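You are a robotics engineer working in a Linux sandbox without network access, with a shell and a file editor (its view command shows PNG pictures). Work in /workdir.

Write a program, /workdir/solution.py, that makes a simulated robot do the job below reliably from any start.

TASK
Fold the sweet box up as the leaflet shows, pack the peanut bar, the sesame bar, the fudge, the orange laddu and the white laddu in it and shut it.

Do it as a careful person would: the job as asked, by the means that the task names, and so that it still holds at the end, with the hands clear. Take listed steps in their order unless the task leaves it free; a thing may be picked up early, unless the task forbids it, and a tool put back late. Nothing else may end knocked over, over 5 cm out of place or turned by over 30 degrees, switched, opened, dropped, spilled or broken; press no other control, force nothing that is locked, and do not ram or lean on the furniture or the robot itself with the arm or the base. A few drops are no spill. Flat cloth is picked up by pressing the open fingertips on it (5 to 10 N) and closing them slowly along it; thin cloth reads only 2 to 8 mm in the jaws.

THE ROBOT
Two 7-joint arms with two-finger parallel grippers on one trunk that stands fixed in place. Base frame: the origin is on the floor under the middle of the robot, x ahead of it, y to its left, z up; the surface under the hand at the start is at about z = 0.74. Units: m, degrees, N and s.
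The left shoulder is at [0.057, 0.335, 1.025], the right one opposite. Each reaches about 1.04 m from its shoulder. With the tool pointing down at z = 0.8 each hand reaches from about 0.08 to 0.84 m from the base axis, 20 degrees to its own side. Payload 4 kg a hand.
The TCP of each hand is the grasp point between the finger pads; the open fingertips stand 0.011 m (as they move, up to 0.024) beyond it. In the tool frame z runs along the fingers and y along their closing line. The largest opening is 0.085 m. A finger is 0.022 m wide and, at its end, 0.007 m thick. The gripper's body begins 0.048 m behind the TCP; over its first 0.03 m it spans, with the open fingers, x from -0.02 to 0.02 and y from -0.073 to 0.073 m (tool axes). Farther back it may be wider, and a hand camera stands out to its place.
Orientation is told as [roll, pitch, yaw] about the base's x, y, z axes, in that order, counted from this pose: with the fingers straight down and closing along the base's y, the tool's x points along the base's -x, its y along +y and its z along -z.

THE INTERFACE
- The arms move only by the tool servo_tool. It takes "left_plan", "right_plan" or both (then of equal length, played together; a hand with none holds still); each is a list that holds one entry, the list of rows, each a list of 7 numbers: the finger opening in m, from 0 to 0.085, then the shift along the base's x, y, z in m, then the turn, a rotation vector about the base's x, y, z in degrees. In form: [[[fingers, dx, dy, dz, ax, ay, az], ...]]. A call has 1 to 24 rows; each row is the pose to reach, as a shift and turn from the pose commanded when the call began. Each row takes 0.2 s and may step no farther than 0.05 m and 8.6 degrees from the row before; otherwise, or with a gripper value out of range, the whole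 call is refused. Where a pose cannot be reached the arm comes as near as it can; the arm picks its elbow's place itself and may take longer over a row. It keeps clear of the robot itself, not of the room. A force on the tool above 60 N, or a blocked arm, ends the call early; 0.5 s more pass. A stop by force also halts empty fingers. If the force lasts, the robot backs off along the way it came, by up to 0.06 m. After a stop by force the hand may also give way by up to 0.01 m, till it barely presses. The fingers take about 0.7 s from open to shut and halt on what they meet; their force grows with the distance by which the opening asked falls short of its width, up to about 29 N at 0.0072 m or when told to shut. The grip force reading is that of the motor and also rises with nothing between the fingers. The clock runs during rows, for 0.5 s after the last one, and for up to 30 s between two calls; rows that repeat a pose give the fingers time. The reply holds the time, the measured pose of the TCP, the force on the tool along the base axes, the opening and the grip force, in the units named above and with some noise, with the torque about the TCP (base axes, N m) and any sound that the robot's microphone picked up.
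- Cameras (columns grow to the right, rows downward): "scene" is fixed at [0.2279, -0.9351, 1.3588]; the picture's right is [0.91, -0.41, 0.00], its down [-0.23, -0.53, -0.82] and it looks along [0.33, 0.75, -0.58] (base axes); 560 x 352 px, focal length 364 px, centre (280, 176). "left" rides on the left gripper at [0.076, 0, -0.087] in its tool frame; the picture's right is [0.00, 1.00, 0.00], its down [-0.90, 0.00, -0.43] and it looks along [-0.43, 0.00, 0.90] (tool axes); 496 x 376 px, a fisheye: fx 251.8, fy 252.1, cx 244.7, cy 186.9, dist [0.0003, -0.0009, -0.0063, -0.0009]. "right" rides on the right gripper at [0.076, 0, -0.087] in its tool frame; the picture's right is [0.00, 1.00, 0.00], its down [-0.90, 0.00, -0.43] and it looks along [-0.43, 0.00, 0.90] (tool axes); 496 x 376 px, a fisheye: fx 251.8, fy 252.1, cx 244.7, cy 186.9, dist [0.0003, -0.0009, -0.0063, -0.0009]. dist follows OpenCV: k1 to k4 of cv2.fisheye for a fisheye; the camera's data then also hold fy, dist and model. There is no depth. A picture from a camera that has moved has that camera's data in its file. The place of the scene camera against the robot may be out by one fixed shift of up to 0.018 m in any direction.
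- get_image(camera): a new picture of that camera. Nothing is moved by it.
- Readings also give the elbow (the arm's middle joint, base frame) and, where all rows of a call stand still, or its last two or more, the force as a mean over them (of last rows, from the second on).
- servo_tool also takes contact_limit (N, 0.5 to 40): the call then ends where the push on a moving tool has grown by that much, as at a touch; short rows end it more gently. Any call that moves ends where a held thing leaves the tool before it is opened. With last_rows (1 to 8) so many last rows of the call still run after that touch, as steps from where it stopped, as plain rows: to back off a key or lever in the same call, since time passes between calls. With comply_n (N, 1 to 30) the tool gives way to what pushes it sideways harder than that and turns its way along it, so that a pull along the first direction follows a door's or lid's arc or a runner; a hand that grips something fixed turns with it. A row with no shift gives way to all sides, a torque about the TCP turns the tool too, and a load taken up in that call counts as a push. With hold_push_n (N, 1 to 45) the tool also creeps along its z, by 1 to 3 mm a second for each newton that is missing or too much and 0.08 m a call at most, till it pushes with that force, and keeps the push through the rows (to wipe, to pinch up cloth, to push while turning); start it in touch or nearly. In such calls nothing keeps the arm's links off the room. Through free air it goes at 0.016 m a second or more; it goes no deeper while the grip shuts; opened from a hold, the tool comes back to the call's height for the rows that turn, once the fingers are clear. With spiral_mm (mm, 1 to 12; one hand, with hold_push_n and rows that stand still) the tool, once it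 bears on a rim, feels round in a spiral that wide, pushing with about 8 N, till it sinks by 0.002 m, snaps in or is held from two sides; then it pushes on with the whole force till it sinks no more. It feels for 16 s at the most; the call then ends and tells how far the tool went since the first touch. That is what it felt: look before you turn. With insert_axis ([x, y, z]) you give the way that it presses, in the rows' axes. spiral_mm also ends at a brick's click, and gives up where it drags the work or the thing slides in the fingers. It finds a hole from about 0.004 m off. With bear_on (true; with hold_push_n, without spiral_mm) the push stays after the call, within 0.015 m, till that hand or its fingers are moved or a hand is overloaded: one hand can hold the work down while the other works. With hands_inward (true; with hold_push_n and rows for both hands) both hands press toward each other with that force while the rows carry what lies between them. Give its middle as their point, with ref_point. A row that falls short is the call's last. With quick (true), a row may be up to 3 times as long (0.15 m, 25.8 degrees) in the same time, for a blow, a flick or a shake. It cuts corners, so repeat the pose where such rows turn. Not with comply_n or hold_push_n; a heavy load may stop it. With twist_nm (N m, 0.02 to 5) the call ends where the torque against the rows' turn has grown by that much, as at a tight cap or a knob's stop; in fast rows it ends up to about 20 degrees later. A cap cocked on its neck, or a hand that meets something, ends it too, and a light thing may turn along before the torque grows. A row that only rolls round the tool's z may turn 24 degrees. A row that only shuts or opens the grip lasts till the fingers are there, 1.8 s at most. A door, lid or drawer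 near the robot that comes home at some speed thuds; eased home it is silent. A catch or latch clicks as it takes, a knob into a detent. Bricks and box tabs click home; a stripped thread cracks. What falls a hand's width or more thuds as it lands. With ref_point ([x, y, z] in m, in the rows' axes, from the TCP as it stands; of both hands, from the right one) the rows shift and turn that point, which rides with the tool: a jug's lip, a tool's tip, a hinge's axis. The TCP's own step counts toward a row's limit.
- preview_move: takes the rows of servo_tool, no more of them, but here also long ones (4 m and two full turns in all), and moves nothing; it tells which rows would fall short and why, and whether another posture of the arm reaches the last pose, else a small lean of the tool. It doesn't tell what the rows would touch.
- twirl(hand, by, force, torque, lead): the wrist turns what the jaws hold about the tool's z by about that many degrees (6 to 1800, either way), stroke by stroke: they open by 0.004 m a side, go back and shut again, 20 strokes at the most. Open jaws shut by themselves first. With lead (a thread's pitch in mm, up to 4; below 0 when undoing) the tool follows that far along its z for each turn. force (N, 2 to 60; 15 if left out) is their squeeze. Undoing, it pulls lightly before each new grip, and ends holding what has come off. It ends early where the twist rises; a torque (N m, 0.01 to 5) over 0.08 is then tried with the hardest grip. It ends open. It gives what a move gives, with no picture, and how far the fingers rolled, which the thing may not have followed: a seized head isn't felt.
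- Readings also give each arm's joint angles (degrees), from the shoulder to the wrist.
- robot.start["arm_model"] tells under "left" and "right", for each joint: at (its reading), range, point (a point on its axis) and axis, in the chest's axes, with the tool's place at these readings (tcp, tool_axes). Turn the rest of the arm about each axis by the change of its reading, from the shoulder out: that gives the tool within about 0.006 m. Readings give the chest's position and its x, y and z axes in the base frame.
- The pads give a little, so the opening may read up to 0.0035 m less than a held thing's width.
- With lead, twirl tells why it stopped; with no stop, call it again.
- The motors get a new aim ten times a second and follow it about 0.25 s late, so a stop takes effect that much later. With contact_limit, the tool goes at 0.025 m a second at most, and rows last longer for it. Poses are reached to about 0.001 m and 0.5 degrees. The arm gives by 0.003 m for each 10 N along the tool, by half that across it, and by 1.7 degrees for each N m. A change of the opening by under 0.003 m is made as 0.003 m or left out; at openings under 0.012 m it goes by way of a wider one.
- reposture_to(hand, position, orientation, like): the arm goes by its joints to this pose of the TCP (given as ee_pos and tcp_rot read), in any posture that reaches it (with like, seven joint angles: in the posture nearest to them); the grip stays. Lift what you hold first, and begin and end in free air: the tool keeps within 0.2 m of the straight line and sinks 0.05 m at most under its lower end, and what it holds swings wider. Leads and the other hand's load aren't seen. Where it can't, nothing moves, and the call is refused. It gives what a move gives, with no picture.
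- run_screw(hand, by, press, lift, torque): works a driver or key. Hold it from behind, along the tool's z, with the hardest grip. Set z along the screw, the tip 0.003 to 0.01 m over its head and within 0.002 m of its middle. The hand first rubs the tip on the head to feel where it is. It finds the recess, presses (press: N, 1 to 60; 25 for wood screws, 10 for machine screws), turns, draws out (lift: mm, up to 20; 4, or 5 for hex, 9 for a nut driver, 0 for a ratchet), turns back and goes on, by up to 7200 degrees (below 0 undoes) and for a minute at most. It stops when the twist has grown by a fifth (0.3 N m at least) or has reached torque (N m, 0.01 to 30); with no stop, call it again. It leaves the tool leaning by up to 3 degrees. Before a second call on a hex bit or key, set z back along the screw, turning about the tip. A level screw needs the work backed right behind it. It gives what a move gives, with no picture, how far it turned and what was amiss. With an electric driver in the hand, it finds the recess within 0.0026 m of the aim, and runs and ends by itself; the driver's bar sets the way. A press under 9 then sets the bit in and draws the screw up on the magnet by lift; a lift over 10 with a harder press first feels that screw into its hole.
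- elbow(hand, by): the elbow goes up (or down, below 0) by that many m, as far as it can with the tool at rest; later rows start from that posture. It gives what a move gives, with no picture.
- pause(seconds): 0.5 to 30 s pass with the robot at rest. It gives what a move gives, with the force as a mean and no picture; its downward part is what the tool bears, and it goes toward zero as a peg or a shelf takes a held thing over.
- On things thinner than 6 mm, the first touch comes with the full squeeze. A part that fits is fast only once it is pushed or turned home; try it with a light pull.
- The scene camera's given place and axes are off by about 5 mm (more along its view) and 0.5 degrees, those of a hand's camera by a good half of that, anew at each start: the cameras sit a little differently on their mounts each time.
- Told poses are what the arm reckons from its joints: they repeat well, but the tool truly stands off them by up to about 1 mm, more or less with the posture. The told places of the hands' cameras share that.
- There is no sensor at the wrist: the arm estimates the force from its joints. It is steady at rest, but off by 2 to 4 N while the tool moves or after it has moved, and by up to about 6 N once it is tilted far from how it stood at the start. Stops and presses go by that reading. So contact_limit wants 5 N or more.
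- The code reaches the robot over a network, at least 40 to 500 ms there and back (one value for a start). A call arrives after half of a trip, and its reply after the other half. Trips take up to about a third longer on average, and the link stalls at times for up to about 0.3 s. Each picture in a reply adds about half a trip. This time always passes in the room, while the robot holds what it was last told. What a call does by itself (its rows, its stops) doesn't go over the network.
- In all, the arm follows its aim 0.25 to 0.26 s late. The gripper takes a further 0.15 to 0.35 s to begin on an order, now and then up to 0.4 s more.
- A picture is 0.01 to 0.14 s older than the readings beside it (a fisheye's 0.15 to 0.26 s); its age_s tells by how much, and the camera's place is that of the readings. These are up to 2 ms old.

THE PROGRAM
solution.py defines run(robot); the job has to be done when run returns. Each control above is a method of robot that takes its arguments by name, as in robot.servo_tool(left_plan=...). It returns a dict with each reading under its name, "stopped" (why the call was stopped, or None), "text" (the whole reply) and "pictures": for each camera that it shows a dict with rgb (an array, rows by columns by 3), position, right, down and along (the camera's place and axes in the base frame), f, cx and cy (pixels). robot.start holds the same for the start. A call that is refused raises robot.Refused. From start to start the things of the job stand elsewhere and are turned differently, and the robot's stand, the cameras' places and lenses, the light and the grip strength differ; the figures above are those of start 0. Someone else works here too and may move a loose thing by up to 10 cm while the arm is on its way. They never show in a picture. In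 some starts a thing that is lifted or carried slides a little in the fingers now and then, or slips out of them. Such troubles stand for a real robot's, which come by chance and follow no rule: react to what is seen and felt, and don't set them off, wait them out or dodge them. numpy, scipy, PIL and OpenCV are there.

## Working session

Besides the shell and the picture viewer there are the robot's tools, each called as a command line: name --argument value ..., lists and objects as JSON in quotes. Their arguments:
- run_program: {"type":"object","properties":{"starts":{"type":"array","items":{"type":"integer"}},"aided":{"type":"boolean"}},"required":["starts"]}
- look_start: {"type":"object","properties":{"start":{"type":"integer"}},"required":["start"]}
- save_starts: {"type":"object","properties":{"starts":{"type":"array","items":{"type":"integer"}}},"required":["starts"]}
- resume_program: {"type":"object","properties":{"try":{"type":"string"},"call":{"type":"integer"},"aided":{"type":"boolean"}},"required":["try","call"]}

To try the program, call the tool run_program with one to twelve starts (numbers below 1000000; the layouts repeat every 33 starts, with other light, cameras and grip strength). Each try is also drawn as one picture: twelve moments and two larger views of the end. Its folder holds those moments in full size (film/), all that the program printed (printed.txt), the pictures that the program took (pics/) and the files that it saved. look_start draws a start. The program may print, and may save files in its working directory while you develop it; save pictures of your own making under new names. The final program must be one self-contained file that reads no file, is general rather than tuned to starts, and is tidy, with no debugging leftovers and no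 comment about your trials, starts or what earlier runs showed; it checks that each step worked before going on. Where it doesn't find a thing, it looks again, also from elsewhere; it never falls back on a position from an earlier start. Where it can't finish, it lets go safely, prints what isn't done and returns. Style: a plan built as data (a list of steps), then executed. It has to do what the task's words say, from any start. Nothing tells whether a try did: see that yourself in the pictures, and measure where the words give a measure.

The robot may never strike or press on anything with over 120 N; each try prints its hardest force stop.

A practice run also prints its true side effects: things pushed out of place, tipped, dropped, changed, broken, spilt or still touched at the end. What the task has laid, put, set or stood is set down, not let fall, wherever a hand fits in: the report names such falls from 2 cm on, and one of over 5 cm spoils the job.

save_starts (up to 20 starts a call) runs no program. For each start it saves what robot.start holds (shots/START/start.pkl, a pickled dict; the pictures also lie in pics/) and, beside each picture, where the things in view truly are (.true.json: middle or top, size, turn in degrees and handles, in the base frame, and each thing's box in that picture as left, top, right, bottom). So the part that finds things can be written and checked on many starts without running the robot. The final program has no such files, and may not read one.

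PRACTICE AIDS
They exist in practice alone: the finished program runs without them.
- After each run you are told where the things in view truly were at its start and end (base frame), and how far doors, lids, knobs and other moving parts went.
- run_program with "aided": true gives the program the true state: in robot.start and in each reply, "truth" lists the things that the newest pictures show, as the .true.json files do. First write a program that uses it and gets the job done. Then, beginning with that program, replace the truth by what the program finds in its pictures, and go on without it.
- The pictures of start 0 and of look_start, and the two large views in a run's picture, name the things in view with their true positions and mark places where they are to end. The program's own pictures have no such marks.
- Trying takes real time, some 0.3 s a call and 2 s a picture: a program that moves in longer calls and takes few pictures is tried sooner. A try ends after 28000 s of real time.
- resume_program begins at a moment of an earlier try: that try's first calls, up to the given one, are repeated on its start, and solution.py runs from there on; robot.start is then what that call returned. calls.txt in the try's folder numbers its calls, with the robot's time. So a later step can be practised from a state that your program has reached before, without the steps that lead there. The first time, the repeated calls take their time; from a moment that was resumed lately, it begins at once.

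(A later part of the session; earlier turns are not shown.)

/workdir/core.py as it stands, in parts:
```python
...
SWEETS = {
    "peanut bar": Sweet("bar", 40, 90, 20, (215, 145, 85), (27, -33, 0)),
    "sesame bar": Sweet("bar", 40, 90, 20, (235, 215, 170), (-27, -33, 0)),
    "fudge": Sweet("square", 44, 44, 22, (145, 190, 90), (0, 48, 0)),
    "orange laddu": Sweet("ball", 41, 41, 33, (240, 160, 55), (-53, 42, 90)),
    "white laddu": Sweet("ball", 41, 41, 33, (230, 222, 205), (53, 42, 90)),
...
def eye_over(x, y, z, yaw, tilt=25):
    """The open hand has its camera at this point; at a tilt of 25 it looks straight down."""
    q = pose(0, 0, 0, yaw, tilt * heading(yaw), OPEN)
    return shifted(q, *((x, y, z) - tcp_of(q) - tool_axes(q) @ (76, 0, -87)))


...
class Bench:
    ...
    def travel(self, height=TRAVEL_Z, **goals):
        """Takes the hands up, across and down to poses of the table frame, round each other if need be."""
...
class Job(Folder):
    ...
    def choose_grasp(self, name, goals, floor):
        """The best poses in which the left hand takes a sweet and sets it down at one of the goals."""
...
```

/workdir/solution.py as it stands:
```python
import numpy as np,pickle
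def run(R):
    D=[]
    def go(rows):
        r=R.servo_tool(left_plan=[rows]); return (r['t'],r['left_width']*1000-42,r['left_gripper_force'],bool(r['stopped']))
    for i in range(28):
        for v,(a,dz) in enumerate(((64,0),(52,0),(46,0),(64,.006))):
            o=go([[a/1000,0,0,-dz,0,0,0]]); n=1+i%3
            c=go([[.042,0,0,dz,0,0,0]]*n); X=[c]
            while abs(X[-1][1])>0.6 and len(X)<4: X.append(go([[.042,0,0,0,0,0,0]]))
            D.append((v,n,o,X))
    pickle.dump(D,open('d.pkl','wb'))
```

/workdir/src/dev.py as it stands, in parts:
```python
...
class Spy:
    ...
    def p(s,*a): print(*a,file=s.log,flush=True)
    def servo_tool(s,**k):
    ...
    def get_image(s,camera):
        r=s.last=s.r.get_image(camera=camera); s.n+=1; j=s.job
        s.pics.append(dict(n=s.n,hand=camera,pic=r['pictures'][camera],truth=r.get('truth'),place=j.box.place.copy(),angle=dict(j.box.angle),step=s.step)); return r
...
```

```bash
cd /workdir && cat src/dev.py mk.py lg ed.py tmp/h.py; ls runs | tail -20
```

```text
# ======================= development harness (not part of the final file)
import pickle,base64,zlib,sys,time,traceback
TN={'front wall':'front wall','wall top':'wall top','inner wall':'inner wall','back wall':'back wall','lid':'lid','flap':'lid flap'}
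for e_,t_ in (('near','right'),('far','left')): TN.update({e_+' side':t_+' side',e_+' front ear':t_+' front ear',e_+' back ear':t_+' back ear',e_+' wing':t_+' lid wing'})
def ab(n): return {'far wing':'fwi','near wing':'nwi'}.get(n) or ''.join(w[0] for w in n.split())
def trueplace(T):
    K={'front wall':(0,96.6),'back wall':(0,-96.6),'left side':(91.5,0),'right side':(-91.5,0)}; A=[];B=[]
    for t in T:
        if t['name']=='sweet box': A.append((0,0)); B.append(t['centre'][:2])
        elif t['name'][10:] in K: A.append(K[t['name'][10:]]); B.append(t['pivot'][:2])
    if len(A)<2: return None
    a=np.array(A)@[1,1j]; b=np.array(B)@[1,1j]*1000; r=np.sum((b-b.mean())*np.conj(a-a.mean())); r/=abs(r); o=b.mean()-r*a.mean()
    return np.array([o.real,o.imag,np.degrees(np.angle(r))])
class Spy:
    def __init__(s,robot): s.r=robot; s.start=robot.start; s.Refused=robot.Refused; s.n=0; s.A={}; np.set_printoptions(suppress=True); s.log=open('log.txt','w'); s.pics=[]; s.last=robot.start; s.job=None
    def p(s,*a): print(*a,file=s.log,flush=True)
    def servo_tool(s,**k):
        r=s.last=s.r.servo_tool(**k); s.n+=1; j=s.job; j.arms.reading=r
        f=sys._getframe(1)
        while f.f_code.co_name in ('move','go','travel','over'): f=f.f_back
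        o=f"  {s.n} {f.f_code.co_name}:{f.f_lineno-f.f_code.co_firstlineno} t{r['t']:.0f}"
        for h in HANDS:
            if h+'_plan' in k: q=j.tip(h); o+=f" {h[0].upper()}{q[0]:.0f},{q[1]:.0f},{q[2]:.0f}"+(f" w{q[6]:.1f} g{j.arms.grip_force(h):.0f}" if j.arms.grip_force(h)>1 and q[6]>.3 else '')
            F=j.felt(h)
            if np.abs(F).max()>2.5: o+=f" f{h[0]}("+' '.join(f'{x:.0f}' for x in F)+')'
            J=np.array(r[h+'_joint angles']); lim=np.abs(J-(0,0,0,73.5,0,0,0))>np.array([175,126,175,71.5,175,117,175])-4
            if h+'_plan' in k and lim.any(): s.p(f'!J {s.n}',h,J.round())
        A={t['name'][10:]:t['now'] for t in r.get('truth') or [] if 'now' in t}
        for n in CREASES:
            if abs(A.get(TN[n],s.A.get(n,0))-s.A.get(n,0))>2.5: s.A[n]=A[TN[n]]; o+=f" *{ab(n)}{s.A[n]:.0f}"
        s.p(o)
        for l in r['text'].split('\n'):
            if not l.startswith(('t:','left_','right_','chest','stops so')) and 'joints allow' not in l: s.p(f'!! {s.n}',l[:170])
        return r
    def reposture_to(s,**k):
        r=s.last=s.r.reposture_to(**k); s.n+=1; s.p('!! reposture',r[k['hand']+'_joint angles'],r['stopped']); return r
    def get_image(s,camera):
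        r=s.last=s.r.get_image(camera=camera); s.n+=1; j=s.job
        s.pics.append(dict(n=s.n,hand=camera,pic=r['pictures'][camera],truth=r.get('truth'),place=j.box.place.copy(),angle=dict(j.box.angle),step=s.step)); return r
def run(robot):
    spy=Spy(robot); job=spy.job=Job(spy); first=0; states={}
    HOLDS=[None,LEFT_ON_FLOOR,RIGHT_ON_FLOOR,LEFT_ON_LID]
    if STATE:
        S=pickle.loads(zlib.decompress(base64.b64decode(STATE))); spy.n=S.pop('n'); w=S.pop('what'); first=[p.what for p in PLAN].index(w)
        job.box.place=S.pop('place'); job.box.angle=S.pop('angle'); job.arms.aim=S.pop('aim'); job.arms.clicks=S.pop('clicks'); job.holding=HOLDS[S.pop('hold')]; job.__dict__.update(S)
    fit=Box.fit
    def logfit(b,views,reach,doubt,errors=None):
        r=fit(b,views,reach,doubt,errors)
        if reach[-1]<=3:
            T=spy.last.get('truth') or []; tp=trueplace(T); A={t['name'][10:]:t['now'] for t in T if 'now' in t}
            o=f" V{spy.n} {r[0]} {r[1]:.2f} at {b.place.round(1)}"+(f" err {(b.place-tp).round(1)}" if tp is not None else '')
            for n in CREASES:
                a=b.angle[n]; t=A.get(TN[n])
                if n not in ("wall top","inner wall") and (abs(a-shown.get(n,0))>5 or (t is not None and abs(a-t)>5)): o+=f" {ab(n)}={a:.0f}"+(f"/{t:.0f}" if t is not None else ''); shown[n]=a
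            spy.p(re.sub(' +',' ',o))
            if errors: spy.p(' V cal',*[e.round(1).tolist() for e in errors.values()])
        return r
    rows0=Arms.rows
    def rows(a,paths,step):
        R=rows0(a,paths,step)
        if sys._getframe(1).f_code.co_name=='move':
            g=min(gap_between(**{**a.aim,**r}) for r in R)
            if g<8: spy.p(f'!G {spy.n+1} gap {g:.0f}')
        return R
    Arms.rows=rows
    shown={}; Box.fit=logfit
    so=sort_out
    def logsort(found):
        P=so(found); T={t['name']:t for t in spy.last.get('truth') or []}; o=f' S{spy.n}'
        for sc,n,p in found:
            if P.get(n) is p and sc<1: o+=f" {n.split()[0]} {sc:.2f} "+(f"e{(p[:2]-np.array(T[n]['centre'][:2])*1000).round().tolist()}" if n in T else str(p.round().tolist()))
        spy.p(o.replace('.0,',',').replace('.0]',']')); return P
    globals()['sort_out']=logsort
    globals()['print']=lambda *a,**k:(__builtins__['print'] if isinstance(__builtins__,dict) else __builtins__.print)(*(a if k else ('XX',spy.n)+a),**(k or dict(file=spy.log,flush=True)))
    lg=job.let_go
    def let_go(): spy.get_image('scene'); return lg() if ATTEMPTS>1 else None
    job.let_go=let_go
    try:
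        for i,step in list(enumerate(PLAN))[first:]:
            S={k:v for k,v in job.__dict__.items() if k not in ('robot','arms','box','holding','let_go')}
            S.update(n=spy.n,what=step.what,place=job.box.place,angle=job.box.angle,aim=job.arms.aim,clicks=job.arms.clicks,hold=[h is job.holding for h in HOLDS].index(True))
            states[i]=pickle.dumps(S); spy.step=i
            spy.p(f"== {i} {step.what} (call {spy.n}, t {job.arms.reading['t']:.0f})"+(f" edge {job.table_edge} work {job.work_place}" if i==2 else ''))
            if i==STOP: HOOK(job,spy); break
            if not carry_out(job,step): spy.p('XX FAILED'); break
        else: spy.p(f"== DONE t {job.arms.reading['t']:.0f}")
    except Exception: spy.p('XX',traceback.format_exc()[-900:])
    finally:
        pickle.dump(states,open('states.pkl','wb')); pickle.dump(dict(pics=spy.pics,gain=job.gain,errors=job.errors),open('out.pkl','wb'))
def HOOK(job,spy): pass
def TR(job,spy,tag=''):
    T=spy.last.get('truth') or []; tp=trueplace(T); A={t['name'][10:]:t['now'] for t in T if 'now' in t}
    spy.p(' T',tag,(tp-job.box.place).round(1) if tp is not None else '',*[f"{ab(n)}={A[TN[n]]:.0f}" for n in CREASES if abs(A.get(TN[n],0))>0.9]); return {n:A[TN[n]] for n in CREASES if TN[n] in A},tp
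#!/usr/bin/env python3
# mk.py final | mk.py [stop=N] [att=N] [res=RUN:STEP] [hook=file]
import sys,glob,pickle,base64,zlib,py_compile
s=''.join(open(f).read() for f in sorted(glob.glob('/workdir/src/?_*.py')))
open('/workdir/core.py','w').write(s)
if sys.argv[1:]!=['final']:
    o=dict(a.split('=') for a in sys.argv[1:]); st=''
    if 'res' in o:
        r,i=o['res'].split(':'); d=glob.glob(f'/workdir/runs/{r}')[0]; b=pickle.load(open(d+'/states.pkl','rb'))[int(i)]
        st=base64.b64encode(zlib.compress(b)).decode(); print('resume',d.split('/')[-1],'call',pickle.loads(b)['n'])
    s+=open('/workdir/src/dev.py').read()+f"STOP={o.get('stop',99)}\nSTATE={st!r}\n"+(f"ATTEMPTS={o['att']}\n" if 'att' in o else '')+(open(o['hook']).read() if 'hook' in o else '')
open('/workdir/solution.py','w').write(s); py_compile.compile('/workdir/solution.py',doraise=True)
#!/usr/bin/env python3
# lg N [from-step [to-step]] : logs of last N runs; quiet lines dropped unless -v ; -q only steps/troubles
import sys,glob,re,os
a=[x for x in sys.argv[1:] if x[0]!='-']; v='-v' in sys.argv; q='-q' in sys.argv
R=sorted(glob.glob('/workdir/runs/*')); ds=(R[-int(a[0]):] if int(a[0])<=12 else glob.glob('/workdir/runs/%03d_*'%int(a[0]))) if a[0].isdigit() else glob.glob('/workdir/runs/'+a[0])
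lo=int(a[1]) if len(a)>1 else 0; hi=int(a[2]) if len(a)>2 else 99
os.system('date +%d/%H:%M')
for d in ds:
    print('##',d.split('/')[-1]); st=0
    for l in open(d+'/log.txt'):
        l=l.rstrip()
        m=re.match(r'== (\d+)',l)
        if m: st=int(m[1])
        if not lo<=st<=hi and not l.startswith(('XX','!')): continue
        if q and not l.startswith(('XX','!','== DONE')): continue
        if q and 'click' in l: continue
        if not v and re.match(r'  \d+ ',l) and not re.search(r'\*| w\d|[( ]-?([5-9]|\d\d)[ )]',l[l.find(' t'):]): continue
        if not v and re.match(r'  \d+ hold',l) and '*' not in l: continue
        print((f'[{st}]' if q else '')+re.sub(r'-0\b(?!\.)','0',re.sub(r' t\d+ ',' ',l)).strip())
def sub(p,a,b):
    p='/workdir/src/'+p; s=open(p).read(); assert s.count(a)==1,(p,a,s.count(a)); open(p,'w').write(s.replace(a,b))
def between(p,a,b,new):
    p='/workdir/src/'+p; s=open(p).read(); i=s.index(a); j=s.index(b,i) if b else len(s); open(p,'w').write(s[:i]+new+s[j:])
A,B,C,D,E,F='a_arms.py b_box.py c_sweets.py d_paths.py e_job.py f_pack.py'.split()
def HOOK(job,spy):
    R=spy.r; S=[]
    for name,ds in (('fudge',(1.8,)*6+(3.3,)),('peanut bar',(1.6,1.6,3.3))):
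        job.find_again(name); g=job.choose_grasp(name,[job.sweets[name]],0)
        pick=g.pick; w=SWEETS[name].width
        job.travel(left=pick); spy.p('G pick',pick.round())
        for i,d in enumerate(ds):
            o=f'G {name} d{d}'
            r=R.servo_tool(left_plan=[[[(w-d)/1000,0,0,0.0015,0,0,0]]]); t0=r['t']
            f=lambda r:f" |{r['t']-t0:.2f} {r['left_width']*1000-w:.1f} {r['left_gripper_force']:.0f}"+(' S' if r['stopped'] else '')
            o+=f(r)
            if i in (0,1,6):
                ims=[]
                for k in range(12): r=R.get_image(camera='left'); ims.append(r['pictures']['left']['rgb'][190:280,170:320])
                S.append(np.hstack(ims))
                if not S[1:]: spy.p('G',list(r),r['text'][:300])
            for k in range(3): o+=f(R.pause(seconds=.5))
            spy.p(o); R.servo_tool(left_plan=[[[pick[6]/1000,0,0,-0.0015,0,0,0]]*3])
        job.move(left=[shifted(pick,z=80)])
    cv2.imwrite('strip.png',np.vstack(S)[...,::-1])
037_start0
037_start2
038_start0
038_start19
039_start19
040_start19
041_start19
042_start19
043_start19
044_start19
045_start19
046_start19
047_start19
048_start19
049_start0
049_start19
050_start19
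051_start19
052_start0
052_start19
```

```bash
cd /workdir && for r in 049_start0 049_start19 050_start19 051_start19; do echo "## $r"; grep '^G' runs/$r/log.txt | cut -c1-110 | head -42; done; ./lg 48 19 -v | head -30
```

```text
## 049_start0
G peanut bar d1 | 0.0 0.6 | 0.0 0.5 | 0.0 0.5
G peanut bar d1.6 | -0.4 0.8 S | -1.7 0.2 | -1.7 0.0
G peanut bar d2.2 | -1.7 0.1 | -1.7 0.0 | -1.7 0.1
G peanut bar d2.8 | -2.4 0.2 | -2.4 0.0 | -2.4 0.4
G peanut bar d3.4 | -3.3 1.4 | -3.3 1.1 | -3.3 1.3
G peanut bar d4.2 | -3.3 2.5 | -3.3 2.5 | -3.3 2.4
G sesame bar d1 | -0.4 0.7 | -0.4 0.4 | -0.4 0.9
G sesame bar d1.6 | -0.8 2.2 S | -0.8 2.2 | -0.8 2.5
G sesame bar d2.2 | -0.8 2.1 | -0.8 2.8 | -0.8 2.3
G sesame bar d2.8 | -1.1 4.4 | -1.1 4.2 | -1.1 4.5
G sesame bar d3.4 | -1.7 4.4 | -1.7 5.1 | -1.7 5.0
G sesame bar d4.2 | -2.0 7.3 | -2.0 7.2 | -2.0 6.7
G fudge d1 | -0.4 1.5 | -0.4 1.0 | -0.4 0.5
G fudge d1.6 | -0.8 1.2 | -0.8 1.7 | -0.8 1.7
G fudge d2.2 | -1.2 2.2 | -1.2 2.3 | -1.2 1.6
G fudge d2.8 | -2.1 0.0 S | -2.4 0.1 | -2.4 0.0
G fudge d3.4 | -3.1 0.1 | -3.1 0.0 | -3.1 1.1
G fudge d4.2 | -4.0 0.8 | -4.0 0.8 | -4.0 0.6
G orange laddu d1 | -0.7 0.7 | -0.7 0.5 | -0.7 0.6
G orange laddu d1.6 | -1.0 1.6 | -1.0 0.6 | -1.0 1.7
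G orange laddu d2.2 | -1.0 2.1 | -1.0 1.9 | -1.0 2.3
G orange laddu d2.8 | -1.0 2.7 | -1.0 2.0 | -1.0 2.8
G orange laddu d3.4 | -1.4 3.7 | -1.4 4.4 | -1.4 4.3
G orange laddu d4.2 | -1.8 5.0 | -1.8 5.1 | -1.8 4.8
G white laddu d1 | -0.7 0.1 | -0.7 0.1 | -0.7 0.1
G white laddu d1.6 | -0.7 1.6 | -0.7 0.9 | -0.7 2.1
G white laddu d2.2 | 7.8 0.1 | -0.7 2.8 S | -0.7 2.7
G white laddu d2.8 | -0.7 5.7 | -0.7 5.8 | -0.7 6.1
G white laddu d3.4 | -0.7 6.1 | -0.7 5.9 | -0.7 5.7
G white laddu d4.2 | -0.7 8.3 | -0.7 8.4 | -0.7 7.8
## 049_start19
G peanut bar d1 | -0.4 1.4 | -0.4 1.0 | -0.4 1.7
G peanut bar d1.6 | -0.9 2.1 | -0.9 1.8 | -0.9 2.9
G peanut bar d2.2 | -0.9 2.2 | -0.9 2.5 | -0.9 2.3
G peanut bar d2.8 | -1.1 4.5 | -1.1 4.5 | -1.1 4.9
G peanut bar d3.4 | -1.6 6.3 | -1.6 5.6 | -1.6 5.8
G peanut bar d4.2 | -2.1 8.2 | -2.1 7.9 | -2.1 7.9
G sesame bar d1 | -0.4 1.3 | -0.4 0.8 | -0.4 0.7
G sesame bar d1.6 | -0.9 2.3 | -0.9 2.1 | -0.9 2.2
G sesame bar d2.2 | -0.9 2.9 | -0.9 2.7 | -0.9 3.1
G sesame bar d2.8 | -1.1 4.3 | -1.1 5.1 | -1.1 4.5
G sesame bar d3.4 | -1.6 5.1 | -1.6 5.4 | -1.6 5.4
G sesame bar d4.2 | -2.1 7.5 | -2.1 7.9 | -2.1 7.8
G fudge d1 | -0.3 0.6 | -0.3 0.8 | -0.3 0.1
G fudge d1.6 | -0.8 1.5 | -0.8 1.3 | -0.8 1.6
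G fudge d2.2 | -1.2 2.2 | -1.2 2.5 | -1.2 2.2
G fudge d2.8 | 5.9 2.2 S | -3.2 0.1 | -3.2 0.0
G fudge d3.4 | -3.2 0.0 | -3.2 0.0 | -3.2 0.1
G fudge d4.2 | -4.0 0.7 | -4.0 0.7 | -4.0 1.3
G orange laddu d1 | -0.6 1.0 | -0.6 1.5 | -0.6 0.6
G orange laddu d1.6 | -0.6 1.1 | -0.6 2.2 | -0.6 2.1
G orange laddu d2.2 | -1.0 2.8 | -1.0 2.3 | -1.0 2.6
G orange laddu d2.8 | -1.0 2.7 | -1.0 2.8 | -1.0 2.4
G orange laddu d3.4 | -1.4 4.5 | -1.4 5.1 | -1.4 4.6
G orange laddu d4.2 | -1.4 6.0 | -1.4 5.5 | -1.4 5.9
## 050_start19
G pick [493. 278.   6.  94.  -0.   0.  64.]
## 051_start19
G pick [493. 279.   6.  94.  -0.   0.  64.]
G ['stopped', 'text', 'taken', 'pictures'] taken
G fudge d1.8 |0.00 -0.8 2 |1.90 -0.8 2 |3.00 -0.8 2 |4.00 -0.8 2
G fudge d1.8 |0.00 -1.2 2 |2.00 -1.2 3 |3.00 -1.2 2 |4.10 -1.2 2
G fudge d1.8 |0.00 -6.1 17 |1.00 -1.6 0 |2.10 -1.6 0 |3.10 -1.6 0
G fudge d1.8 |0.00 -1.6 0 |1.10 -1.6 0 |2.10 -1.6 0 |3.20 -1.6 0
G fudge d1.8 |0.00 -1.6 0 |1.00 -1.6 0 |2.10 -1.6 0 |3.10 -1.6 0
G fudge d1.8 |0.00 -1.6 0 |1.10 -1.6 0 |2.10 -1.6 0 |3.10 -1.6 0
G fudge d3.3 |0.00 -3.2 1 |2.00 -3.2 1 |3.10 -3.2 1 |4.10 -3.2 1
G pick [688. 139.   6. 184.  -0.   0.  60.]
G peanut bar d1.6 |0.00 -0.9 2 |2.00 -0.9 2 |3.00 -0.9 2 |4.10 -0.9 2
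G peanut bar d1.6 |0.00 -0.9 2 |2.00 -0.9 3 |3.00 -0.9 3 |4.10 -0.9 2
G peanut bar d3.3 |0.00 -1.1 4 |1.00 -1.1 4 |2.10 -1.1 5 |3.10 -1.1 4
03/08:59
## 048_start19
== 19 pack the fudge (call 268, t 387)
269 pack:2 L-36,57,86
V271 262 0.86 at [531.1 -84.8 -0. ] err [1.4 1.1 0. ]
272 find_again:8 L-74,369,90
S273 fudge 0.78 e[0, 0]
274 carry:5 L-39,363,42
275 carry:6 L-39,363,6
276 carry:7 L-39,363,6 w37.9 g20
277 carry:10 L-39,363,32
!! 277 stopped in row 1 (left hand): the held thing left the tool; the commanded pose is now the measured one
XX 277 pack the fudge: the fudge slipped out
279 let_go:5 L-39,363,102 R-2,-286,300
280 find_box:6 L-67,130,169 fl(2 3 1) R-67,-170,169
V282 299 0.82 at [530. -85. 0.2] err [-0. 0.7 0.2] ffe=72
283 pack:2 L-35,56,85 *nfe90
V285 268 0.82 at [529.9 -84.3 0.1] err [0.1 1.6 0.2] ffe=72/90
286 find_again:8 L-69,367,90
S287
288 find_sweets:5 L-16,274,219
S289 orange 0.93 e[-2, 3] white 0.97 e[-3, 3]
290 find_sweets:5 L174,274,218 fl(3 1 4)
S291 orange 0.93 e[-2, 3] white 0.98 e[0, 1]
292 find_sweets:5 L-17,104,219 fl(2 3 3)
S293 orange 0.93 e[-2, 3] white 0.98 e[0, 1]
294 find_sweets:5 L4,435,218
S295 white 0.98 e[0, 1] fudge 0.77 e[-3, -1] orange 0.93 e[-1, 1]
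296 find_again:8 L-73,366,90
S297
```

```bash
cd /workdir && cat t_sw.py show.py; python3 - <<'E'
import json
T=json.load(open('shots/0/pics/000_scene.true.json')) if __import__('os').path.exists('shots/0/pics/000_scene.true.json') else None
import glob; print(glob.glob('shots/0/*')+glob.glob('shots/0/pics/*'))
for t in (T if isinstance(T,list) else T.get('things',T)):
    if 'box ' not in t['name']: print(t)
E
nproc
```

```text
import pickle,time,sys
for f in ('a_arms','b_box','c_sweets'): exec(open(f'src/{f}.py').read())
import json,glob
def things(s):
    T={}
    for f in glob.glob(f'shots/{s}/pics/*.true.json'):
        for t in json.load(open(f))['things']: T[t['name']]=t
    return T
for s in range(33):
    d=pickle.load(open(f'shots/{s}/start.pkl','rb')); t0=time.time(); h='left'
    v=View(h,d['pictures'][h],colour_gain(h,[d['pictures'][h]]),np.zeros(8)); T=things(s); o=f'{s:2d}'
    for n in SWEETS:
        F=sightings(v,n,(680,160),290)
        if n not in T: o+=' |  --  '; continue
        c=np.array(T[n]['centre'][:2])*1000
        g=[f for f in F if np.linalg.norm(f[2][:2]-c)<15]; b=[f[0] for f in F if np.linalg.norm(f[2][:2]-c)>=15]
        o+=' |'+(f'{g[0][0]*100:.0f}' if g else '--')+f'/{max(b+[0])*100:.0f}'+(f' {wrap(g[0][2][2]-T[n]["yaw"],90):.0f}' if g and 'laddu' not in n else '')
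    print(o,'%.1f'%(time.time()-t0))
import sys,glob,cv2,numpy as np
# show.py run(or -) pattern-or-indices scale cols [crop x0 y0 x1 y1]
r=sorted(glob.glob('runs/*'))[-1] if sys.argv[1]=='-' else glob.glob(f'runs/{sys.argv[1]}*')[0]
fs=[f for f in sorted(glob.glob(r+'/pics/*.png')) if '/000_' not in f]
sel=sys.argv[2]
if sel=='all': pass
elif sel[0].isalpha(): fs=[f for f in fs if sel in f.split('/')[-1]]
elif ':' in sel: fs=eval(f'fs[{sel}]')
else: fs=[fs[int(i)] for i in sel.split(',')]
s=float(sys.argv[3]); c=int(sys.argv[4])
ims=[]
for f in fs:
    im=cv2.imread(f)
    if len(sys.argv)>5:
        x0,y0,x1,y1=map(int,sys.argv[5:9]); im=im[y0:y1,x0:x1]
    im=cv2.resize(im,None,fx=s,fy=s,interpolation=cv2.INTER_CUBIC if s>1 else cv2.INTER_AREA); cv2.putText(im,f.split('/')[-1][:-4],(3,14),0,0.5,(0,0,255),1); ims.append(im)
H=max(i.shape[0] for i in ims); W=max(i.shape[1] for i in ims)
M=np.zeros((H*((len(ims)+c-1)//c),W*c,3),np.uint8)
for k,i in enumerate(ims): M[k//c*H:k//c*H+i.shape[0],k%c*W:k%c*W+i.shape[1]]=i
cv2.imwrite('tmp/m.png',M)
['shots/0/start.pkl', 'shots/0/pics', 'shots/0/pics/000_scene.png', 'shots/0/pics/000_left.json', 'shots/0/pics/000_left.png', 'shots/0/pics/000_scene.json', 'shots/0/pics/000_scene.true.json', 'shots/0/pics/000_right.true.json', 'shots/0/pics/000_right.png', 'shots/0/pics/000_left.true.json', 'shots/0/pics/000_right.json']
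{'name': 'sweet box', 'centre': [0.576, -0.261, 0.741], 'size': [0.183, 0.193, 0.003], 'yaw': -168.0, 'tilt': 0, 'foot_top_z': [0.74, 0.743], 'box': [251, 168, 349, 231]}
{'name': 'peanut bar', 'centre': [0.748, 0.195, 0.75], 'size': [0.04, 0.09, 0.02], 'yaw': -121.0, 'tilt': 0, 'foot_top_z': [0.74, 0.759], 'box': [274, 108, 299, 119]}
{'name': 'sesame bar', 'centre': [0.549, 0.277, 0.75], 'size': [0.04, 0.09, 0.02], 'yaw': 161.0, 'tilt': 0, 'foot_top_z': [0.74, 0.759], 'box': [223, 106, 235, 122]}
{'name': 'fudge', 'centre': [0.521, 0.137, 0.751], 'size': [0.044, 0.044, 0.022], 'yaw': 123.0, 'tilt': 0, 'foot_top_z': [0.74, 0.762], 'box': [224, 125, 242, 138]}
{'name': 'orange laddu', 'centre': [0.523, 0.026, 0.756], 'size': [0.041, 0.041, 0.033], 'yaw': -5.0, 'tilt': 0, 'foot_top_z': [0.74, 0.773], 'box': [238, 140, 251, 152]}
{'name': 'white laddu', 'centre': [0.687, 0.113, 0.756], 'size': [0.041, 0.041, 0.033], 'yaw': 163.0, 'tilt': 0, 'foot_top_z': [0.74, 0.773], 'box': [275, 119, 286, 130]}
2
```

```bash
cd /workdir && cat > tmp/h.py <<'E'
def HOOK(job,spy):
    R=spy.r; job.travel(left=eye_over(600,190,340,180),right=eye_over(420,-300,340,-180)); spy.get_image('left'); spy.get_image('scene')
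    T={t['name']:t for t in spy.last['truth']}
    job.sweets={n:np.r_[np.array(T[n]['centre'][:2])*1000,T[n]['yaw']] for n in SWEETS if n in T}
    name='fudge'; g=job.choose_grasp(name,[job.sweets[name]],0); pick=g.pick; w=44
    job.travel(left=pick); spy.p('G pick',pick.round())
    def S(*rows): return R.servo_tool(left_plan=[[[(w+o)/1000,0,0,z/1000,0,0,0] for o,z in rows]])
    for i in range(48):
        k='AAAAAAAAAAAACCCCCCCCCCCCBBBBBBBBBBBBDDDDDDDDDDDD'[i]
        if k=='A':
            if i==0: S((20,30)); S(*[(4.4,0)]*5); S((4.4,-30))
            r0=S((1.2,0),(1.2,0)); r=S(*[(-2,0)]*3)
        if k=='B': S((10,0),(10,0)); r0=S(*[(1.2,0)]*3); r=S(*[(-2,0)]*3)
        if k=='C': r0=S((10.8,0),(10.8,0)); r=S((7.6,0),(4.4,0),(1.2,0),(-2,0),(-2,0),(-2,0))
        if k=='D': r0=S((10,0),(10,9)); r=S((-2,-3),(-2,-6),(-2,-9))
        r2=S((-2,0))
        f=lambda r:f" |{r['t']-r0['t']:.1f} {r['left_width']*1000-w:.1f} {r['left_gripper_force']:.1f}"+(' S' if r['stopped'] else '')
        spy.p('G',k,w,f(r0),f(r),f(r2))
        if r2['left_gripper_force']<0.7 and r2['left_width']*1000-w<-1.5: w-=3
E
./mk.py stop=1 hook=tmp/h.py
```

```text
(no output)
```

run_program --starts '[0,1,3,5,6,7]' --aided true

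```text
start 0: the program ran to its end; ended at 217 s after 174 calls; force stops 0; side effects: wj fudge broken; wj fudge is still touched; picture: runs/053_start0/film.png
truly, at the start (base frame, m): sweet box middle [0.576, -0.261, 0.741], turned -168.0 degrees; peanut bar middle [0.748, 0.195, 0.75], turned -121.0 degrees; sweet box inside top [0.576, -0.262, 0.743], turned -168.0 degrees; sesame bar middle [0.549, 0.277, 0.75], turned 161.0 degrees; fudge middle [0.521, 0.137, 0.751], turned 123.0 degrees; orange laddu middle [0.523, 0.026, 0.756], turned -5.0 degrees; white laddu middle [0.687, 0.113, 0.756], turned 163.0 degrees; sweet box front wall middle [0.551, -0.141, 0.741], turned to -0.0 degrees (shut 90.0, open 0.0); sweet box right front ear middle [0.437, -0.165, 0.741], turned to -0.0 degrees (shut 90.0, open 0.0); sweet box wall top middle [0.545, -0.113, 0.741], turned to -0.0 degrees (shut 90.0, open 0.0); sweet box right side middle [0.461, -0.285, 0.741], turned to 0.0 degrees (shut 90.0, open 0.0); sweet box inner wall middle [0.539, -0.085, 0.741], turned to 0.0 degrees (shut 90.0, open 0.0); sweet box left front ear middle [0.666, -0.117, 0.741], turned to -0.0 degrees (shut 90.0, open 0.0); sweet box left side middle [0.691, -0.237, 0.741], turned to 0.0 degrees (shut 90.0, open 0.0); sweet box back wall middle [0.601, -0.38, 0.741], turned to -0.0 degrees (shut 90.0, open 0.0); sweet box right back ear middle [0.486, -0.404, 0.741], turned to 0.0 degrees (shut 90.0, open 0.0)
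truly, at the end (base frame, m): sweet box middle [0.576, -0.261, 0.741], turned -168.0 degrees; peanut bar middle [0.748, 0.195, 0.75], turned -121.0 degrees; sweet box inside top [0.576, -0.262, 0.743], turned -168.0 degrees; sesame bar middle [0.549, 0.277, 0.75], turned 161.0 degrees; fudge middle [0.521, 0.137, 0.751], turned 123.0 degrees; orange laddu middle [0.523, 0.026, 0.756], turned -5.0 degrees; white laddu middle [0.687, 0.113, 0.756], turned 163.0 degrees; sweet box inner wall middle [0.539, -0.085, 0.741], turned to 0.0 degrees (shut 90.0, open 0.0); sweet box right side middle [0.461, -0.285, 0.741], turned to 0.0 degrees (shut 90.0, open 0.0); sweet box wall top middle [0.545, -0.113, 0.741], turned to -0.0 degrees (shut 90.0, open 0.0); sweet box right back ear middle [0.486, -0.404, 0.741], turned to 0.0 degrees (shut 90.0, open 0.0); sweet box right front ear middle [0.437, -0.165, 0.741], turned to -0.0 degrees (shut 90.0, open 0.0); sweet box front wall middle [0.551, -0.141, 0.741], turned to -0.0 degrees (shut 90.0, open 0.0); sweet box left front ear middle [0.666, -0.117, 0.741], turned to -0.0 degrees (shut 90.0, open 0.0); sweet box back wall middle [0.601, -0.38, 0.741], turned to -0.0 degrees (shut 90.0, open 0.0); sweet box right lid wing middle [0.521, -0.52, 0.741], turned to 0.0 degrees (shut 90.0, open 0.0)
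truly, parts that move: sweet box front wall turns from 90 (shut) to 0 (open) degrees: -0 at the start, -0 to -0 on the way, -0 at the end; sweet box right front ear turns from 90 (shut) to 0 (open) degrees: -0 at the start, -0 to -0 on the way, -0 at the end; sweet box wall top turns from 90 (shut) to 0 (open) degrees: -0 at the start, -0 to -0 on the way, -0 at the end; sweet box right side turns from 90 (shut) to 0 (open) degrees: 0 at the start, 0 to 0 on the way, 0 at the end; sweet box inner wall turns from 90 (shut) to 0 (open) degrees: 0 at the start, 0 to 0 on the way, 0 at the end; sweet box left front ear turns from 90 (shut) to 0 (open) degrees: -0 at the start, -0 to -0 on the way, -0 at the end; sweet box left side turns from 90 (shut) to 0 (open) degrees: 0 at the start, 0 to 0 on the way, 0 at the end; sweet box back wall turns from 90 (shut) to 0 (open) degrees: -0 at the start, -0 to -0 on the way, -0 at the end

start 1: the program ran to its end; ended at 266 s after 174 calls; force stops 0; side effects: wj fudge broken; wj fudge is still touched; picture: runs/053_start1/film.png
truly, at the start (base frame, m): sweet box middle [0.596, -0.326, 0.741], turned 172.0 degrees; peanut bar middle [0.62, 0.061, 0.75], turned 104.0 degrees; sweet box inside top [0.596, -0.328, 0.743], turned 172.0 degrees; sesame bar middle [0.528, 0.067, 0.75], turned -9.0 degrees; fudge middle [0.634, 0.146, 0.751], turned 8.0 degrees; orange laddu middle [0.517, 0.189, 0.756], turned -37.0 degrees; white laddu middle [0.756, 0.044, 0.756], turned -58.0 degrees; sweet box right front ear middle [0.496, -0.189, 0.741], turned to -0.0 degrees (shut 90.0, open 0.0); sweet box right side middle [0.48, -0.31, 0.741], turned to 0.0 degrees (shut 90.0, open 0.0); sweet box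 front wall middle [0.612, -0.205, 0.741], turned to -0.0 degrees (shut 90.0, open 0.0); sweet box wall top middle [0.616, -0.177, 0.741], turned to -0.0 degrees (shut 90.0, open 0.0); sweet box inner wall middle [0.62, -0.148, 0.741], turned to 0.0 degrees (shut 90.0, open 0.0); sweet box right back ear middle [0.463, -0.431, 0.741], turned to 0.0 degrees (shut 90.0, open 0.0); sweet box left front ear middle [0.728, -0.221, 0.741], turned to -0.0 degrees (shut 90.0, open 0.0); sweet box back wall middle [0.579, -0.447, 0.741], turned to -0.0 degrees (shut 90.0, open 0.0); sweet box left side middle [0.712, -0.342, 0.741], turned to 0.0 degrees (shut 90.0, open 0.0)
truly, at the end (base frame, m): sweet box middle [0.596, -0.326, 0.741], turned 172.0 degrees; peanut bar middle [0.62, 0.061, 0.75], turned 104.0 degrees; sweet box inside top [0.596, -0.328, 0.743], turned 172.0 degrees; sesame bar middle [0.528, 0.067, 0.75], turned -9.0 degrees; fudge middle [0.632, 0.147, 0.751], turned 8.0 degrees; orange laddu middle [0.517, 0.189, 0.756], turned -37.0 degrees; white laddu middle [0.756, 0.044, 0.756], turned -58.0 degrees; sweet box right side middle [0.48, -0.31, 0.741], turned to 0.0 degrees (shut 90.0, open 0.0); sweet box right back ear middle [0.463, -0.431, 0.741], turned to 0.0 degrees (shut 90.0, open 0.0); sweet box right front ear middle [0.496, -0.189, 0.741], turned to -0.0 degrees (shut 90.0, open 0.0); sweet box inner wall middle [0.62, -0.148, 0.741], turned to 0.0 degrees (shut 90.0, open 0.0); sweet box wall top middle [0.616, -0.177, 0.741], turned to -0.0 degrees (shut 90.0, open 0.0); sweet box back wall middle [0.579, -0.447, 0.741], turned to -0.0 degrees (shut 90.0, open 0.0); sweet box front wall middle [0.612, -0.205, 0.741], turned to -0.0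 degrees (shut 90.0, open 0.0); sweet box right lid wing middle [0.457, -0.552, 0.741], turned to 0.0 degrees (shut 90.0, open 0.0); sweet box left front ear middle [0.728, -0.221, 0.741], turned to -0.0 degrees (shut 90.0, open 0.0)
truly, parts that move: sweet box right front ear turns from 90 (shut) to 0 (open) degrees: -0 at the start, -0 to -0 on the way, -0 at the end; sweet box right side turns from 90 (shut) to 0 (open) degrees: 0 at the start, 0 to 0 on the way, 0 at the end; sweet box front wall turns from 90 (shut) to 0 (open) degrees: -0 at the start, -0 to -0 on the way, -0 at the end; sweet box wall top turns from 90 (shut) to 0 (open) degrees: -0 at the start, -0 to -0 on the way, -0 at the end; sweet box inner wall turns from 90 (shut) to 0 (open) degrees: 0 at the start, 0 to 0 on the way, 0 at the end; sweet box right back ear turns from 90 (shut) to 0 (open) degrees: 0 at the start, 0 to 0 on the way, 0 at the end; sweet box left front ear turns from 90 (shut) to 0 (open) degrees: -0 at the start, -0 to -0 on the way, -0 at the end; sweet box back wall turns from 90 (shut) to 0 (open) degrees: -0 at the start, -0 to -0 on the way, -0 at the end

start 3: the program ran to its end; ended at 208 s after 174 calls; force stops 0; side effects: wj fudge broken; wj fudge is still touched; picture: runs/053_start3/film.png
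truly, at the start (base frame, m): sweet box middle [0.57, -0.239, 0.741], turned 172.0 degrees; peanut bar middle [0.498, 0.151, 0.75], turned -3.0 degrees; sweet box inside top [0.57, -0.241, 0.743], turned 172.0 degrees; sesame bar middle [0.698, 0.043, 0.75], turned 9.0 degrees; fudge middle [0.813, -0.026, 0.751], turned 92.0 degrees; orange laddu middle [0.601, 0.072, 0.756], turned 17.0 degrees; white laddu middle [0.5, 0.028, 0.756], turned 155.0 degrees; sweet box right side middle [0.454, -0.223, 0.741], turned to 0.0 degrees (shut 90.0, open 0.0); sweet box right front ear middle [0.472, -0.101, 0.741], turned to -0.0 degrees (shut 90.0, open 0.0); sweet box right back ear middle [0.437, -0.343, 0.741], turned to 0.0 degrees (shut 90.0, open 0.0); sweet box front wall middle [0.588, -0.118, 0.741], turned to -0.0 degrees (shut 90.0, open 0.0); sweet box back wall middle [0.552, -0.36, 0.741], turned to -0.0 degrees (shut 90.0, open 0.0); sweet box wall top middle [0.592, -0.09, 0.741], turned to -0.0 degrees (shut 90.0, open 0.0); sweet box inner wall middle [0.596, -0.062, 0.741], turned to 0.0 degrees (shut 90.0, open 0.0); sweet box left side middle [0.686, -0.256, 0.741], turned to 0.0 degrees (shut 90.0, open 0.0); sweet box left front ear middle [0.703, -0.135, 0.741], turned to -0.0 degrees (shut 90.0, open 0.0)
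truly, at the end (base frame, m): sweet box middle [0.57, -0.239, 0.741], turned 172.0 degrees; peanut bar middle [0.498, 0.151, 0.75], turned -3.0 degrees; sweet box inside top [0.57, -0.241, 0.743], turned 172.0 degrees; sesame bar middle [0.698, 0.043, 0.75], turned 9.0 degrees; fudge middle [0.823, -0.025, 0.751], turned 92.0 degrees; orange laddu middle [0.601, 0.072, 0.756], turned 17.0 degrees; white laddu middle [0.5, 0.028, 0.756], turned 155.0 degrees; sweet box left front ear middle [0.703, -0.135, 0.741], turned to -0.0 degrees (shut 90.0, open 0.0); sweet box inner wall middle [0.596, -0.062, 0.741], turned to 0.0 degrees (shut 90.0, open 0.0); sweet box wall top middle [0.592, -0.09, 0.741], turned to -0.0 degrees (shut 90.0, open 0.0); sweet box right back ear middle [0.437, -0.343, 0.741], turned to 0.0 degrees (shut 90.0, open 0.0); sweet box front wall middle [0.588, -0.118, 0.741], turned to -0.0 degrees (shut 90.0, open 0.0); sweet box right side middle [0.454, -0.223, 0.741], turned to 0.0 degrees (shut 90.0, open 0.0); sweet box left side middle [0.686, -0.256, 0.741], turned to 0.0 degrees (shut 90.0, open 0.0); sweet box right lid wing middle [0.429, -0.464, 0.741], turned to 0.0 degrees (shut 90.0, open 0.0); sweet box back wall middle [0.552, -0.36, 0.741], turned to -0.0 degrees (shut 90.0, open 0.0)
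truly, parts that move: sweet box right side turns from 90 (shut) to 0 (open) degrees: 0 at the start, 0 to 0 on the way, 0 at the end; sweet box right front ear turns from 90 (shut) to 0 (open) degrees: -0 at the start, -0 to -0 on the way, -0 at the end; sweet box right back ear turns from 90 (shut) to 0 (open) degrees: 0 at the start, 0 to 0 on the way, 0 at the end; sweet box front wall turns from 90 (shut) to 0 (open) degrees: -0 at the start, -0 to -0 on the way, -0 at the end; sweet box back wall turns from 90 (shut) to 0 (open) degrees: -0 at the start, -0 to -0 on the way, -0 at the end; sweet box wall top turns from 90 (shut) to 0 (open) degrees: -0 at the start, -0 to -0 on the way, -0 at the end; sweet box inner wall turns from 90 (shut) to 0 (open) degrees: 0 at the start, 0 to 0 on the way, 0 at the end; sweet box left side turns from 90 (shut) to 0 (open) degrees: 0 at the start, 0 to 0 on the way, 0 at the end

start 5: the program ran to its end; ended at 240 s after 174 calls; force stops 0; side effects: wj fudge broken; wj fudge is still touched; picture: runs/053_start5/film.png
truly, at the start (base frame, m): sweet box middle [0.588, -0.304, 0.741], turned 170.0 degrees; peanut bar middle [0.503, 0.052, 0.75], turned -34.0 degrees; sweet box inside top [0.588, -0.306, 0.743], turned 170.0 degrees; sesame bar middle [0.746, -0.006, 0.75], turned 2.0 degrees; fudge middle [0.604, -0.009, 0.751], turned 96.0 degrees; orange laddu middle [0.623, 0.128, 0.756], turned 122.0 degrees; white laddu middle [0.846, 0.07, 0.756], turned 83.0 degrees; sweet box right side middle [0.472, -0.285, 0.741], turned to 0.0 degrees (shut 90.0, open 0.0); sweet box right front ear middle [0.493, -0.164, 0.741], turned to -0.0 degrees (shut 90.0, open 0.0); sweet box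 front wall middle [0.608, -0.183, 0.741], turned to -0.0 degrees (shut 90.0, open 0.0); sweet box right back ear middle [0.452, -0.405, 0.741], turned to 0.0 degrees (shut 90.0, open 0.0); sweet box wall top middle [0.613, -0.155, 0.741], turned to -0.0 degrees (shut 90.0, open 0.0); sweet box inner wall middle [0.618, -0.127, 0.741], turned to 0.0 degrees (shut 90.0, open 0.0); sweet box back wall middle [0.568, -0.425, 0.741], turned to -0.0 degrees (shut 90.0, open 0.0); sweet box left side middle [0.704, -0.323, 0.741], turned to 0.0 degrees (shut 90.0, open 0.0); sweet box left front ear middle [0.724, -0.203, 0.741], turned to -0.0 degrees (shut 90.0, open 0.0)
truly, at the end (base frame, m): sweet box middle [0.588, -0.304, 0.741], turned 170.0 degrees; peanut bar middle [0.503, 0.052, 0.75], turned -34.0 degrees; sweet box inside top [0.588, -0.306, 0.743], turned 170.0 degrees; sesame bar middle [0.746, -0.006, 0.75], turned 2.0 degrees; fudge middle [0.605, -0.009, 0.751], turned 96.0 degrees; orange laddu middle [0.623, 0.128, 0.756], turned 122.0 degrees; white laddu middle [0.846, 0.07, 0.756], turned 83.0 degrees; sweet box inner wall middle [0.618, -0.127, 0.741], turned to 0.0 degrees (shut 90.0, open 0.0); sweet box wall top middle [0.613, -0.155, 0.741], turned to -0.0 degrees (shut 90.0, open 0.0); sweet box front wall middle [0.608, -0.183, 0.741], turned to -0.0 degrees (shut 90.0, open 0.0); sweet box right front ear middle [0.493, -0.164, 0.741], turned to -0.0 degrees (shut 90.0, open 0.0); sweet box left front ear middle [0.724, -0.203, 0.741], turned to -0.0 degrees (shut 90.0, open 0.0); sweet box right side middle [0.472, -0.285, 0.741], turned to 0.0 degrees (shut 90.0, open 0.0); sweet box right back ear middle [0.452, -0.405, 0.741], turned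 to 0.0 degrees (shut 90.0, open 0.0); sweet box back wall middle [0.568, -0.425, 0.741], turned to -0.0 degrees (shut 90.0, open 0.0); sweet box right lid wing middle [0.442, -0.526, 0.741], turned to 0.0 degrees (shut 90.0, open 0.0)
truly, parts that move: sweet box right side turns from 90 (shut) to 0 (open) degrees: 0 at the start, 0 to 0 on the way, 0 at the end; sweet box right front ear turns from 90 (shut) to 0 (open) degrees: -0 at the start, -0 to -0 on the way, -0 at the end; sweet box front wall turns from 90 (shut) to 0 (open) degrees: -0 at the start, -0 to -0 on the way, -0 at the end; sweet box right back ear turns from 90 (shut) to 0 (open) degrees: 0 at the start, 0 to 0 on the way, 0 at the end; sweet box wall top turns from 90 (shut) to 0 (open) degrees: -0 at the start, -0 to -0 on the way, -0 at the end; sweet box inner wall turns from 90 (shut) to 0 (open) degrees: 0 at the start, 0 to 0 on the way, 0 at the end; sweet box back wall turns from 90 (shut) to 0 (open) degrees: -0 at the start, -0 to -0 on the way, -0 at the end; sweet box left side turns from 90 (shut) to 0 (open) degrees: 0 at the start, 0 to 0 on the way, 0 at the end

start 6: the program ran to its end; ended at 257 s after 174 calls; force stops 0; side effects: wj fudge broken; wj fudge is still touched; picture: runs/053_start6/film.png
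truly, at the start (base frame, m): sweet box middle [0.632, -0.28, 0.741], turned 166.0 degrees; peanut bar middle [0.779, 0.12, 0.75], turned -14.0 degrees; sweet box inside top [0.632, -0.281, 0.743], turned 166.0 degrees; sesame bar middle [0.544, 0.156, 0.75], turned 136.0 degrees; fudge middle [0.58, -0.016, 0.751], turned -50.0 degrees; orange laddu middle [0.454, -0.078, 0.756], turned -30.0 degrees; white laddu middle [0.71, 0.001, 0.756], turned -29.0 degrees; sweet box right side middle [0.518, -0.252, 0.741], turned to 0.0 degrees (shut 90.0, open 0.0); sweet box right front ear middle [0.548, -0.133, 0.741], turned to -0.0 degrees (shut 90.0, open 0.0); sweet box right back ear middle [0.489, -0.37, 0.741], turned to 0.0 degrees (shut 90.0, open 0.0); sweet box front wall middle [0.661, -0.161, 0.741], turned to -0.0 degrees (shut 90.0, open 0.0); sweet box wall top middle [0.668, -0.133, 0.741], turned to -0.0 degrees (shut 90.0, open 0.0); sweet box inner wall middle [0.675, -0.105, 0.741], turned to 0.0 degrees (shut 90.0, open 0.0); sweet box back wall middle [0.603, -0.398, 0.741], turned to -0.0 degrees (shut 90.0, open 0.0); sweet box right lid wing middle [0.47, -0.49, 0.741], turned to 0.0 degrees (shut 90.0, open 0.0)
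truly, at the end (base frame, m): sweet box middle [0.632, -0.28, 0.741], turned 166.0 degrees; peanut bar middle [0.779, 0.12, 0.75], turned -14.0 degrees; sweet box inside top [0.632, -0.281, 0.743], turned 166.0 degrees; sesame bar middle [0.544, 0.156, 0.75], turned 136.0 degrees; fudge middle [0.581, -0.017, 0.751], turned -50.0 degrees; orange laddu middle [0.454, -0.078, 0.756], turned -30.0 degrees; white laddu middle [0.71, 0.001, 0.756], turned -29.0 degrees; sweet box right front ear middle [0.548, -0.133, 0.741], turned to -0.0 degrees (shut 90.0, open 0.0); sweet box inner wall middle [0.675, -0.105, 0.741], turned to 0.0 degrees (shut 90.0, open 0.0); sweet box wall top middle [0.668, -0.133, 0.741], turned to -0.0 degrees (shut 90.0, open 0.0); sweet box front wall middle [0.661, -0.161, 0.741], turned to -0.0 degrees (shut 90.0, open 0.0); sweet box right side middle [0.518, -0.252, 0.741], turned to 0.0 degrees (shut 90.0, open 0.0); sweet box right back ear middle [0.489, -0.37, 0.741], turned to 0.0 degrees (shut 90.0, open 0.0); sweet box left front ear middle [0.775, -0.189, 0.741], turned to -0.0 degrees (shut 90.0, open 0.0); sweet box right lid wing middle [0.47, -0.49, 0.741], turned to 0.0 degrees (shut 90.0, open 0.0); sweet box back wall middle [0.603, -0.398, 0.741], turned to -0.0 degrees (shut 90.0, open 0.0)
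truly, parts that move: sweet box right side turns from 90 (shut) to 0 (open) degrees: 0 at the start, 0 to 0 on the way, 0 at the end; sweet box right front ear turns from 90 (shut) to 0 (open) degrees: -0 at the start, -0 to -0 on the way, -0 at the end; sweet box right back ear turns from 90 (shut) to 0 (open) degrees: 0 at the start, 0 to 0 on the way, 0 at the end; sweet box front wall turns from 90 (shut) to 0 (open) degrees: -0 at the start, -0 to -0 on the way, -0 at the end; sweet box wall top turns from 90 (shut) to 0 (open) degrees: -0 at the start, -0 to -0 on the way, -0 at the end; sweet box inner wall turns from 90 (shut) to 0 (open) degrees: 0 at the start, 0 to 0 on the way, 0 at the end; sweet box back wall turns from 90 (shut) to 0 (open) degrees: -0 at the start, -0 to -0 on the way, -0 at the end; sweet box right lid wing turns from 90 (shut) to 0 (open) degrees: 0 at the start, 0 to 0 on the way, 0 at the end

start 7: the program ran to its end; ended at 267 s after 174 calls; force stops 0; side effects: wj fudge broken; wj fudge is still touched; picture: runs/053_start7/film.png
truly, at the start (base frame, m): sweet box middle [0.617, -0.252, 0.741], turned 170.0 degrees; peanut bar middle [0.711, 0.009, 0.75], turned 177.0 degrees; sweet box inside top [0.617, -0.253, 0.743], turned 170.0 degrees; sesame bar middle [0.574, 0.138, 0.75], turned 110.0 degrees; fudge middle [0.498, 0.004, 0.751], turned 4.0 degrees; orange laddu middle [0.581, 0.048, 0.756], turned 95.0 degrees; white laddu middle [0.461, 0.141, 0.756], turned -33.0 degrees; sweet box right side middle [0.502, -0.231, 0.741], turned to 0.0 degrees (shut 90.0, open 0.0); sweet box right front ear middle [0.524, -0.11, 0.741], turned to -0.0 degrees (shut 90.0, open 0.0); sweet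 box right back ear middle [0.48, -0.351, 0.741], turned to 0.0 degrees (shut 90.0, open 0.0); sweet box front wall middle [0.639, -0.131, 0.741], turned to -0.0 degrees (shut 90.0, open 0.0); sweet box wall top middle [0.644, -0.103, 0.741], turned to -0.0 degrees (shut 90.0, open 0.0); sweet box back wall middle [0.595, -0.372, 0.741], turned to -0.0 degrees (shut 90.0, open 0.0); sweet box inner wall middle [0.649, -0.075, 0.741], turned to 0.0 degrees (shut 90.0, open 0.0); sweet box left side middle [0.732, -0.273, 0.741], turned to 0.0 degrees (shut 90.0, open 0.0); sweet box right lid wing middle [0.469, -0.472, 0.741], turned to 0.0 degrees (shut 90.0, open 0.0)
truly, at the end (base frame, m): sweet box middle [0.617, -0.252, 0.741], turned 170.0 degrees; peanut bar middle [0.711, 0.009, 0.75], turned 177.0 degrees; sweet box inside top [0.617, -0.253, 0.743], turned 170.0 degrees; sesame bar middle [0.574, 0.138, 0.75], turned 110.0 degrees; fudge middle [0.498, 0.003, 0.751], turned 4.0 degrees; orange laddu middle [0.581, 0.048, 0.756], turned 95.0 degrees; white laddu middle [0.461, 0.141, 0.756], turned -33.0 degrees; sweet box right front ear middle [0.524, -0.11, 0.741], turned to -0.0 degrees (shut 90.0, open 0.0); sweet box inner wall middle [0.649, -0.075, 0.741], turned to 0.0 degrees (shut 90.0, open 0.0); sweet box wall top middle [0.644, -0.103, 0.741], turned to -0.0 degrees (shut 90.0, open 0.0); sweet box front wall middle [0.639, -0.131, 0.741], turned to -0.0 degrees (shut 90.0, open 0.0); sweet box right side middle [0.502, -0.231, 0.741], turned to 0.0 degrees (shut 90.0, open 0.0); sweet box right back ear middle [0.48, -0.351, 0.741], turned to 0.0 degrees (shut 90.0, open 0.0); sweet box right lid wing middle [0.469, -0.472, 0.741], turned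 to 0.0 degrees (shut 90.0, open 0.0); sweet box left front ear middle [0.754, -0.152, 0.741], turned to -0.0 degrees (shut 90.0, open 0.0); sweet box back wall middle [0.595, -0.372, 0.741], turned to -0.0 degrees (shut 90.0, open 0.0)
truly, parts that move: sweet box right side turns from 90 (shut) to 0 (open) degrees: 0 at the start, 0 to 0 on the way, 0 at the end; sweet box right front ear turns from 90 (shut) to 0 (open) degrees: -0 at the start, -0 to -0 on the way, -0 at the end; sweet box right back ear turns from 90 (shut) to 0 (open) degrees: 0 at the start, 0 to 0 on the way, 0 at the end; sweet box front wall turns from 90 (shut) to 0 (open) degrees: -0 at the start, -0 to -0 on the way, -0 at the end; sweet box wall top turns from 90 (shut) to 0 (open) degrees: -0 at the start, -0 to -0 on the way, -0 at the end; sweet box back wall turns from 90 (shut) to 0 (open) degrees: -0 at the start, -0 to -0 on the way, -0 at the end; sweet box inner wall turns from 90 (shut) to 0 (open) degrees: 0 at the start, 0 to 0 on the way, 0 at the end; sweet box left side turns from 90 (shut) to 0 (open) degrees: 0 at the start, 0 to 0 on the way, 0 at the end
```

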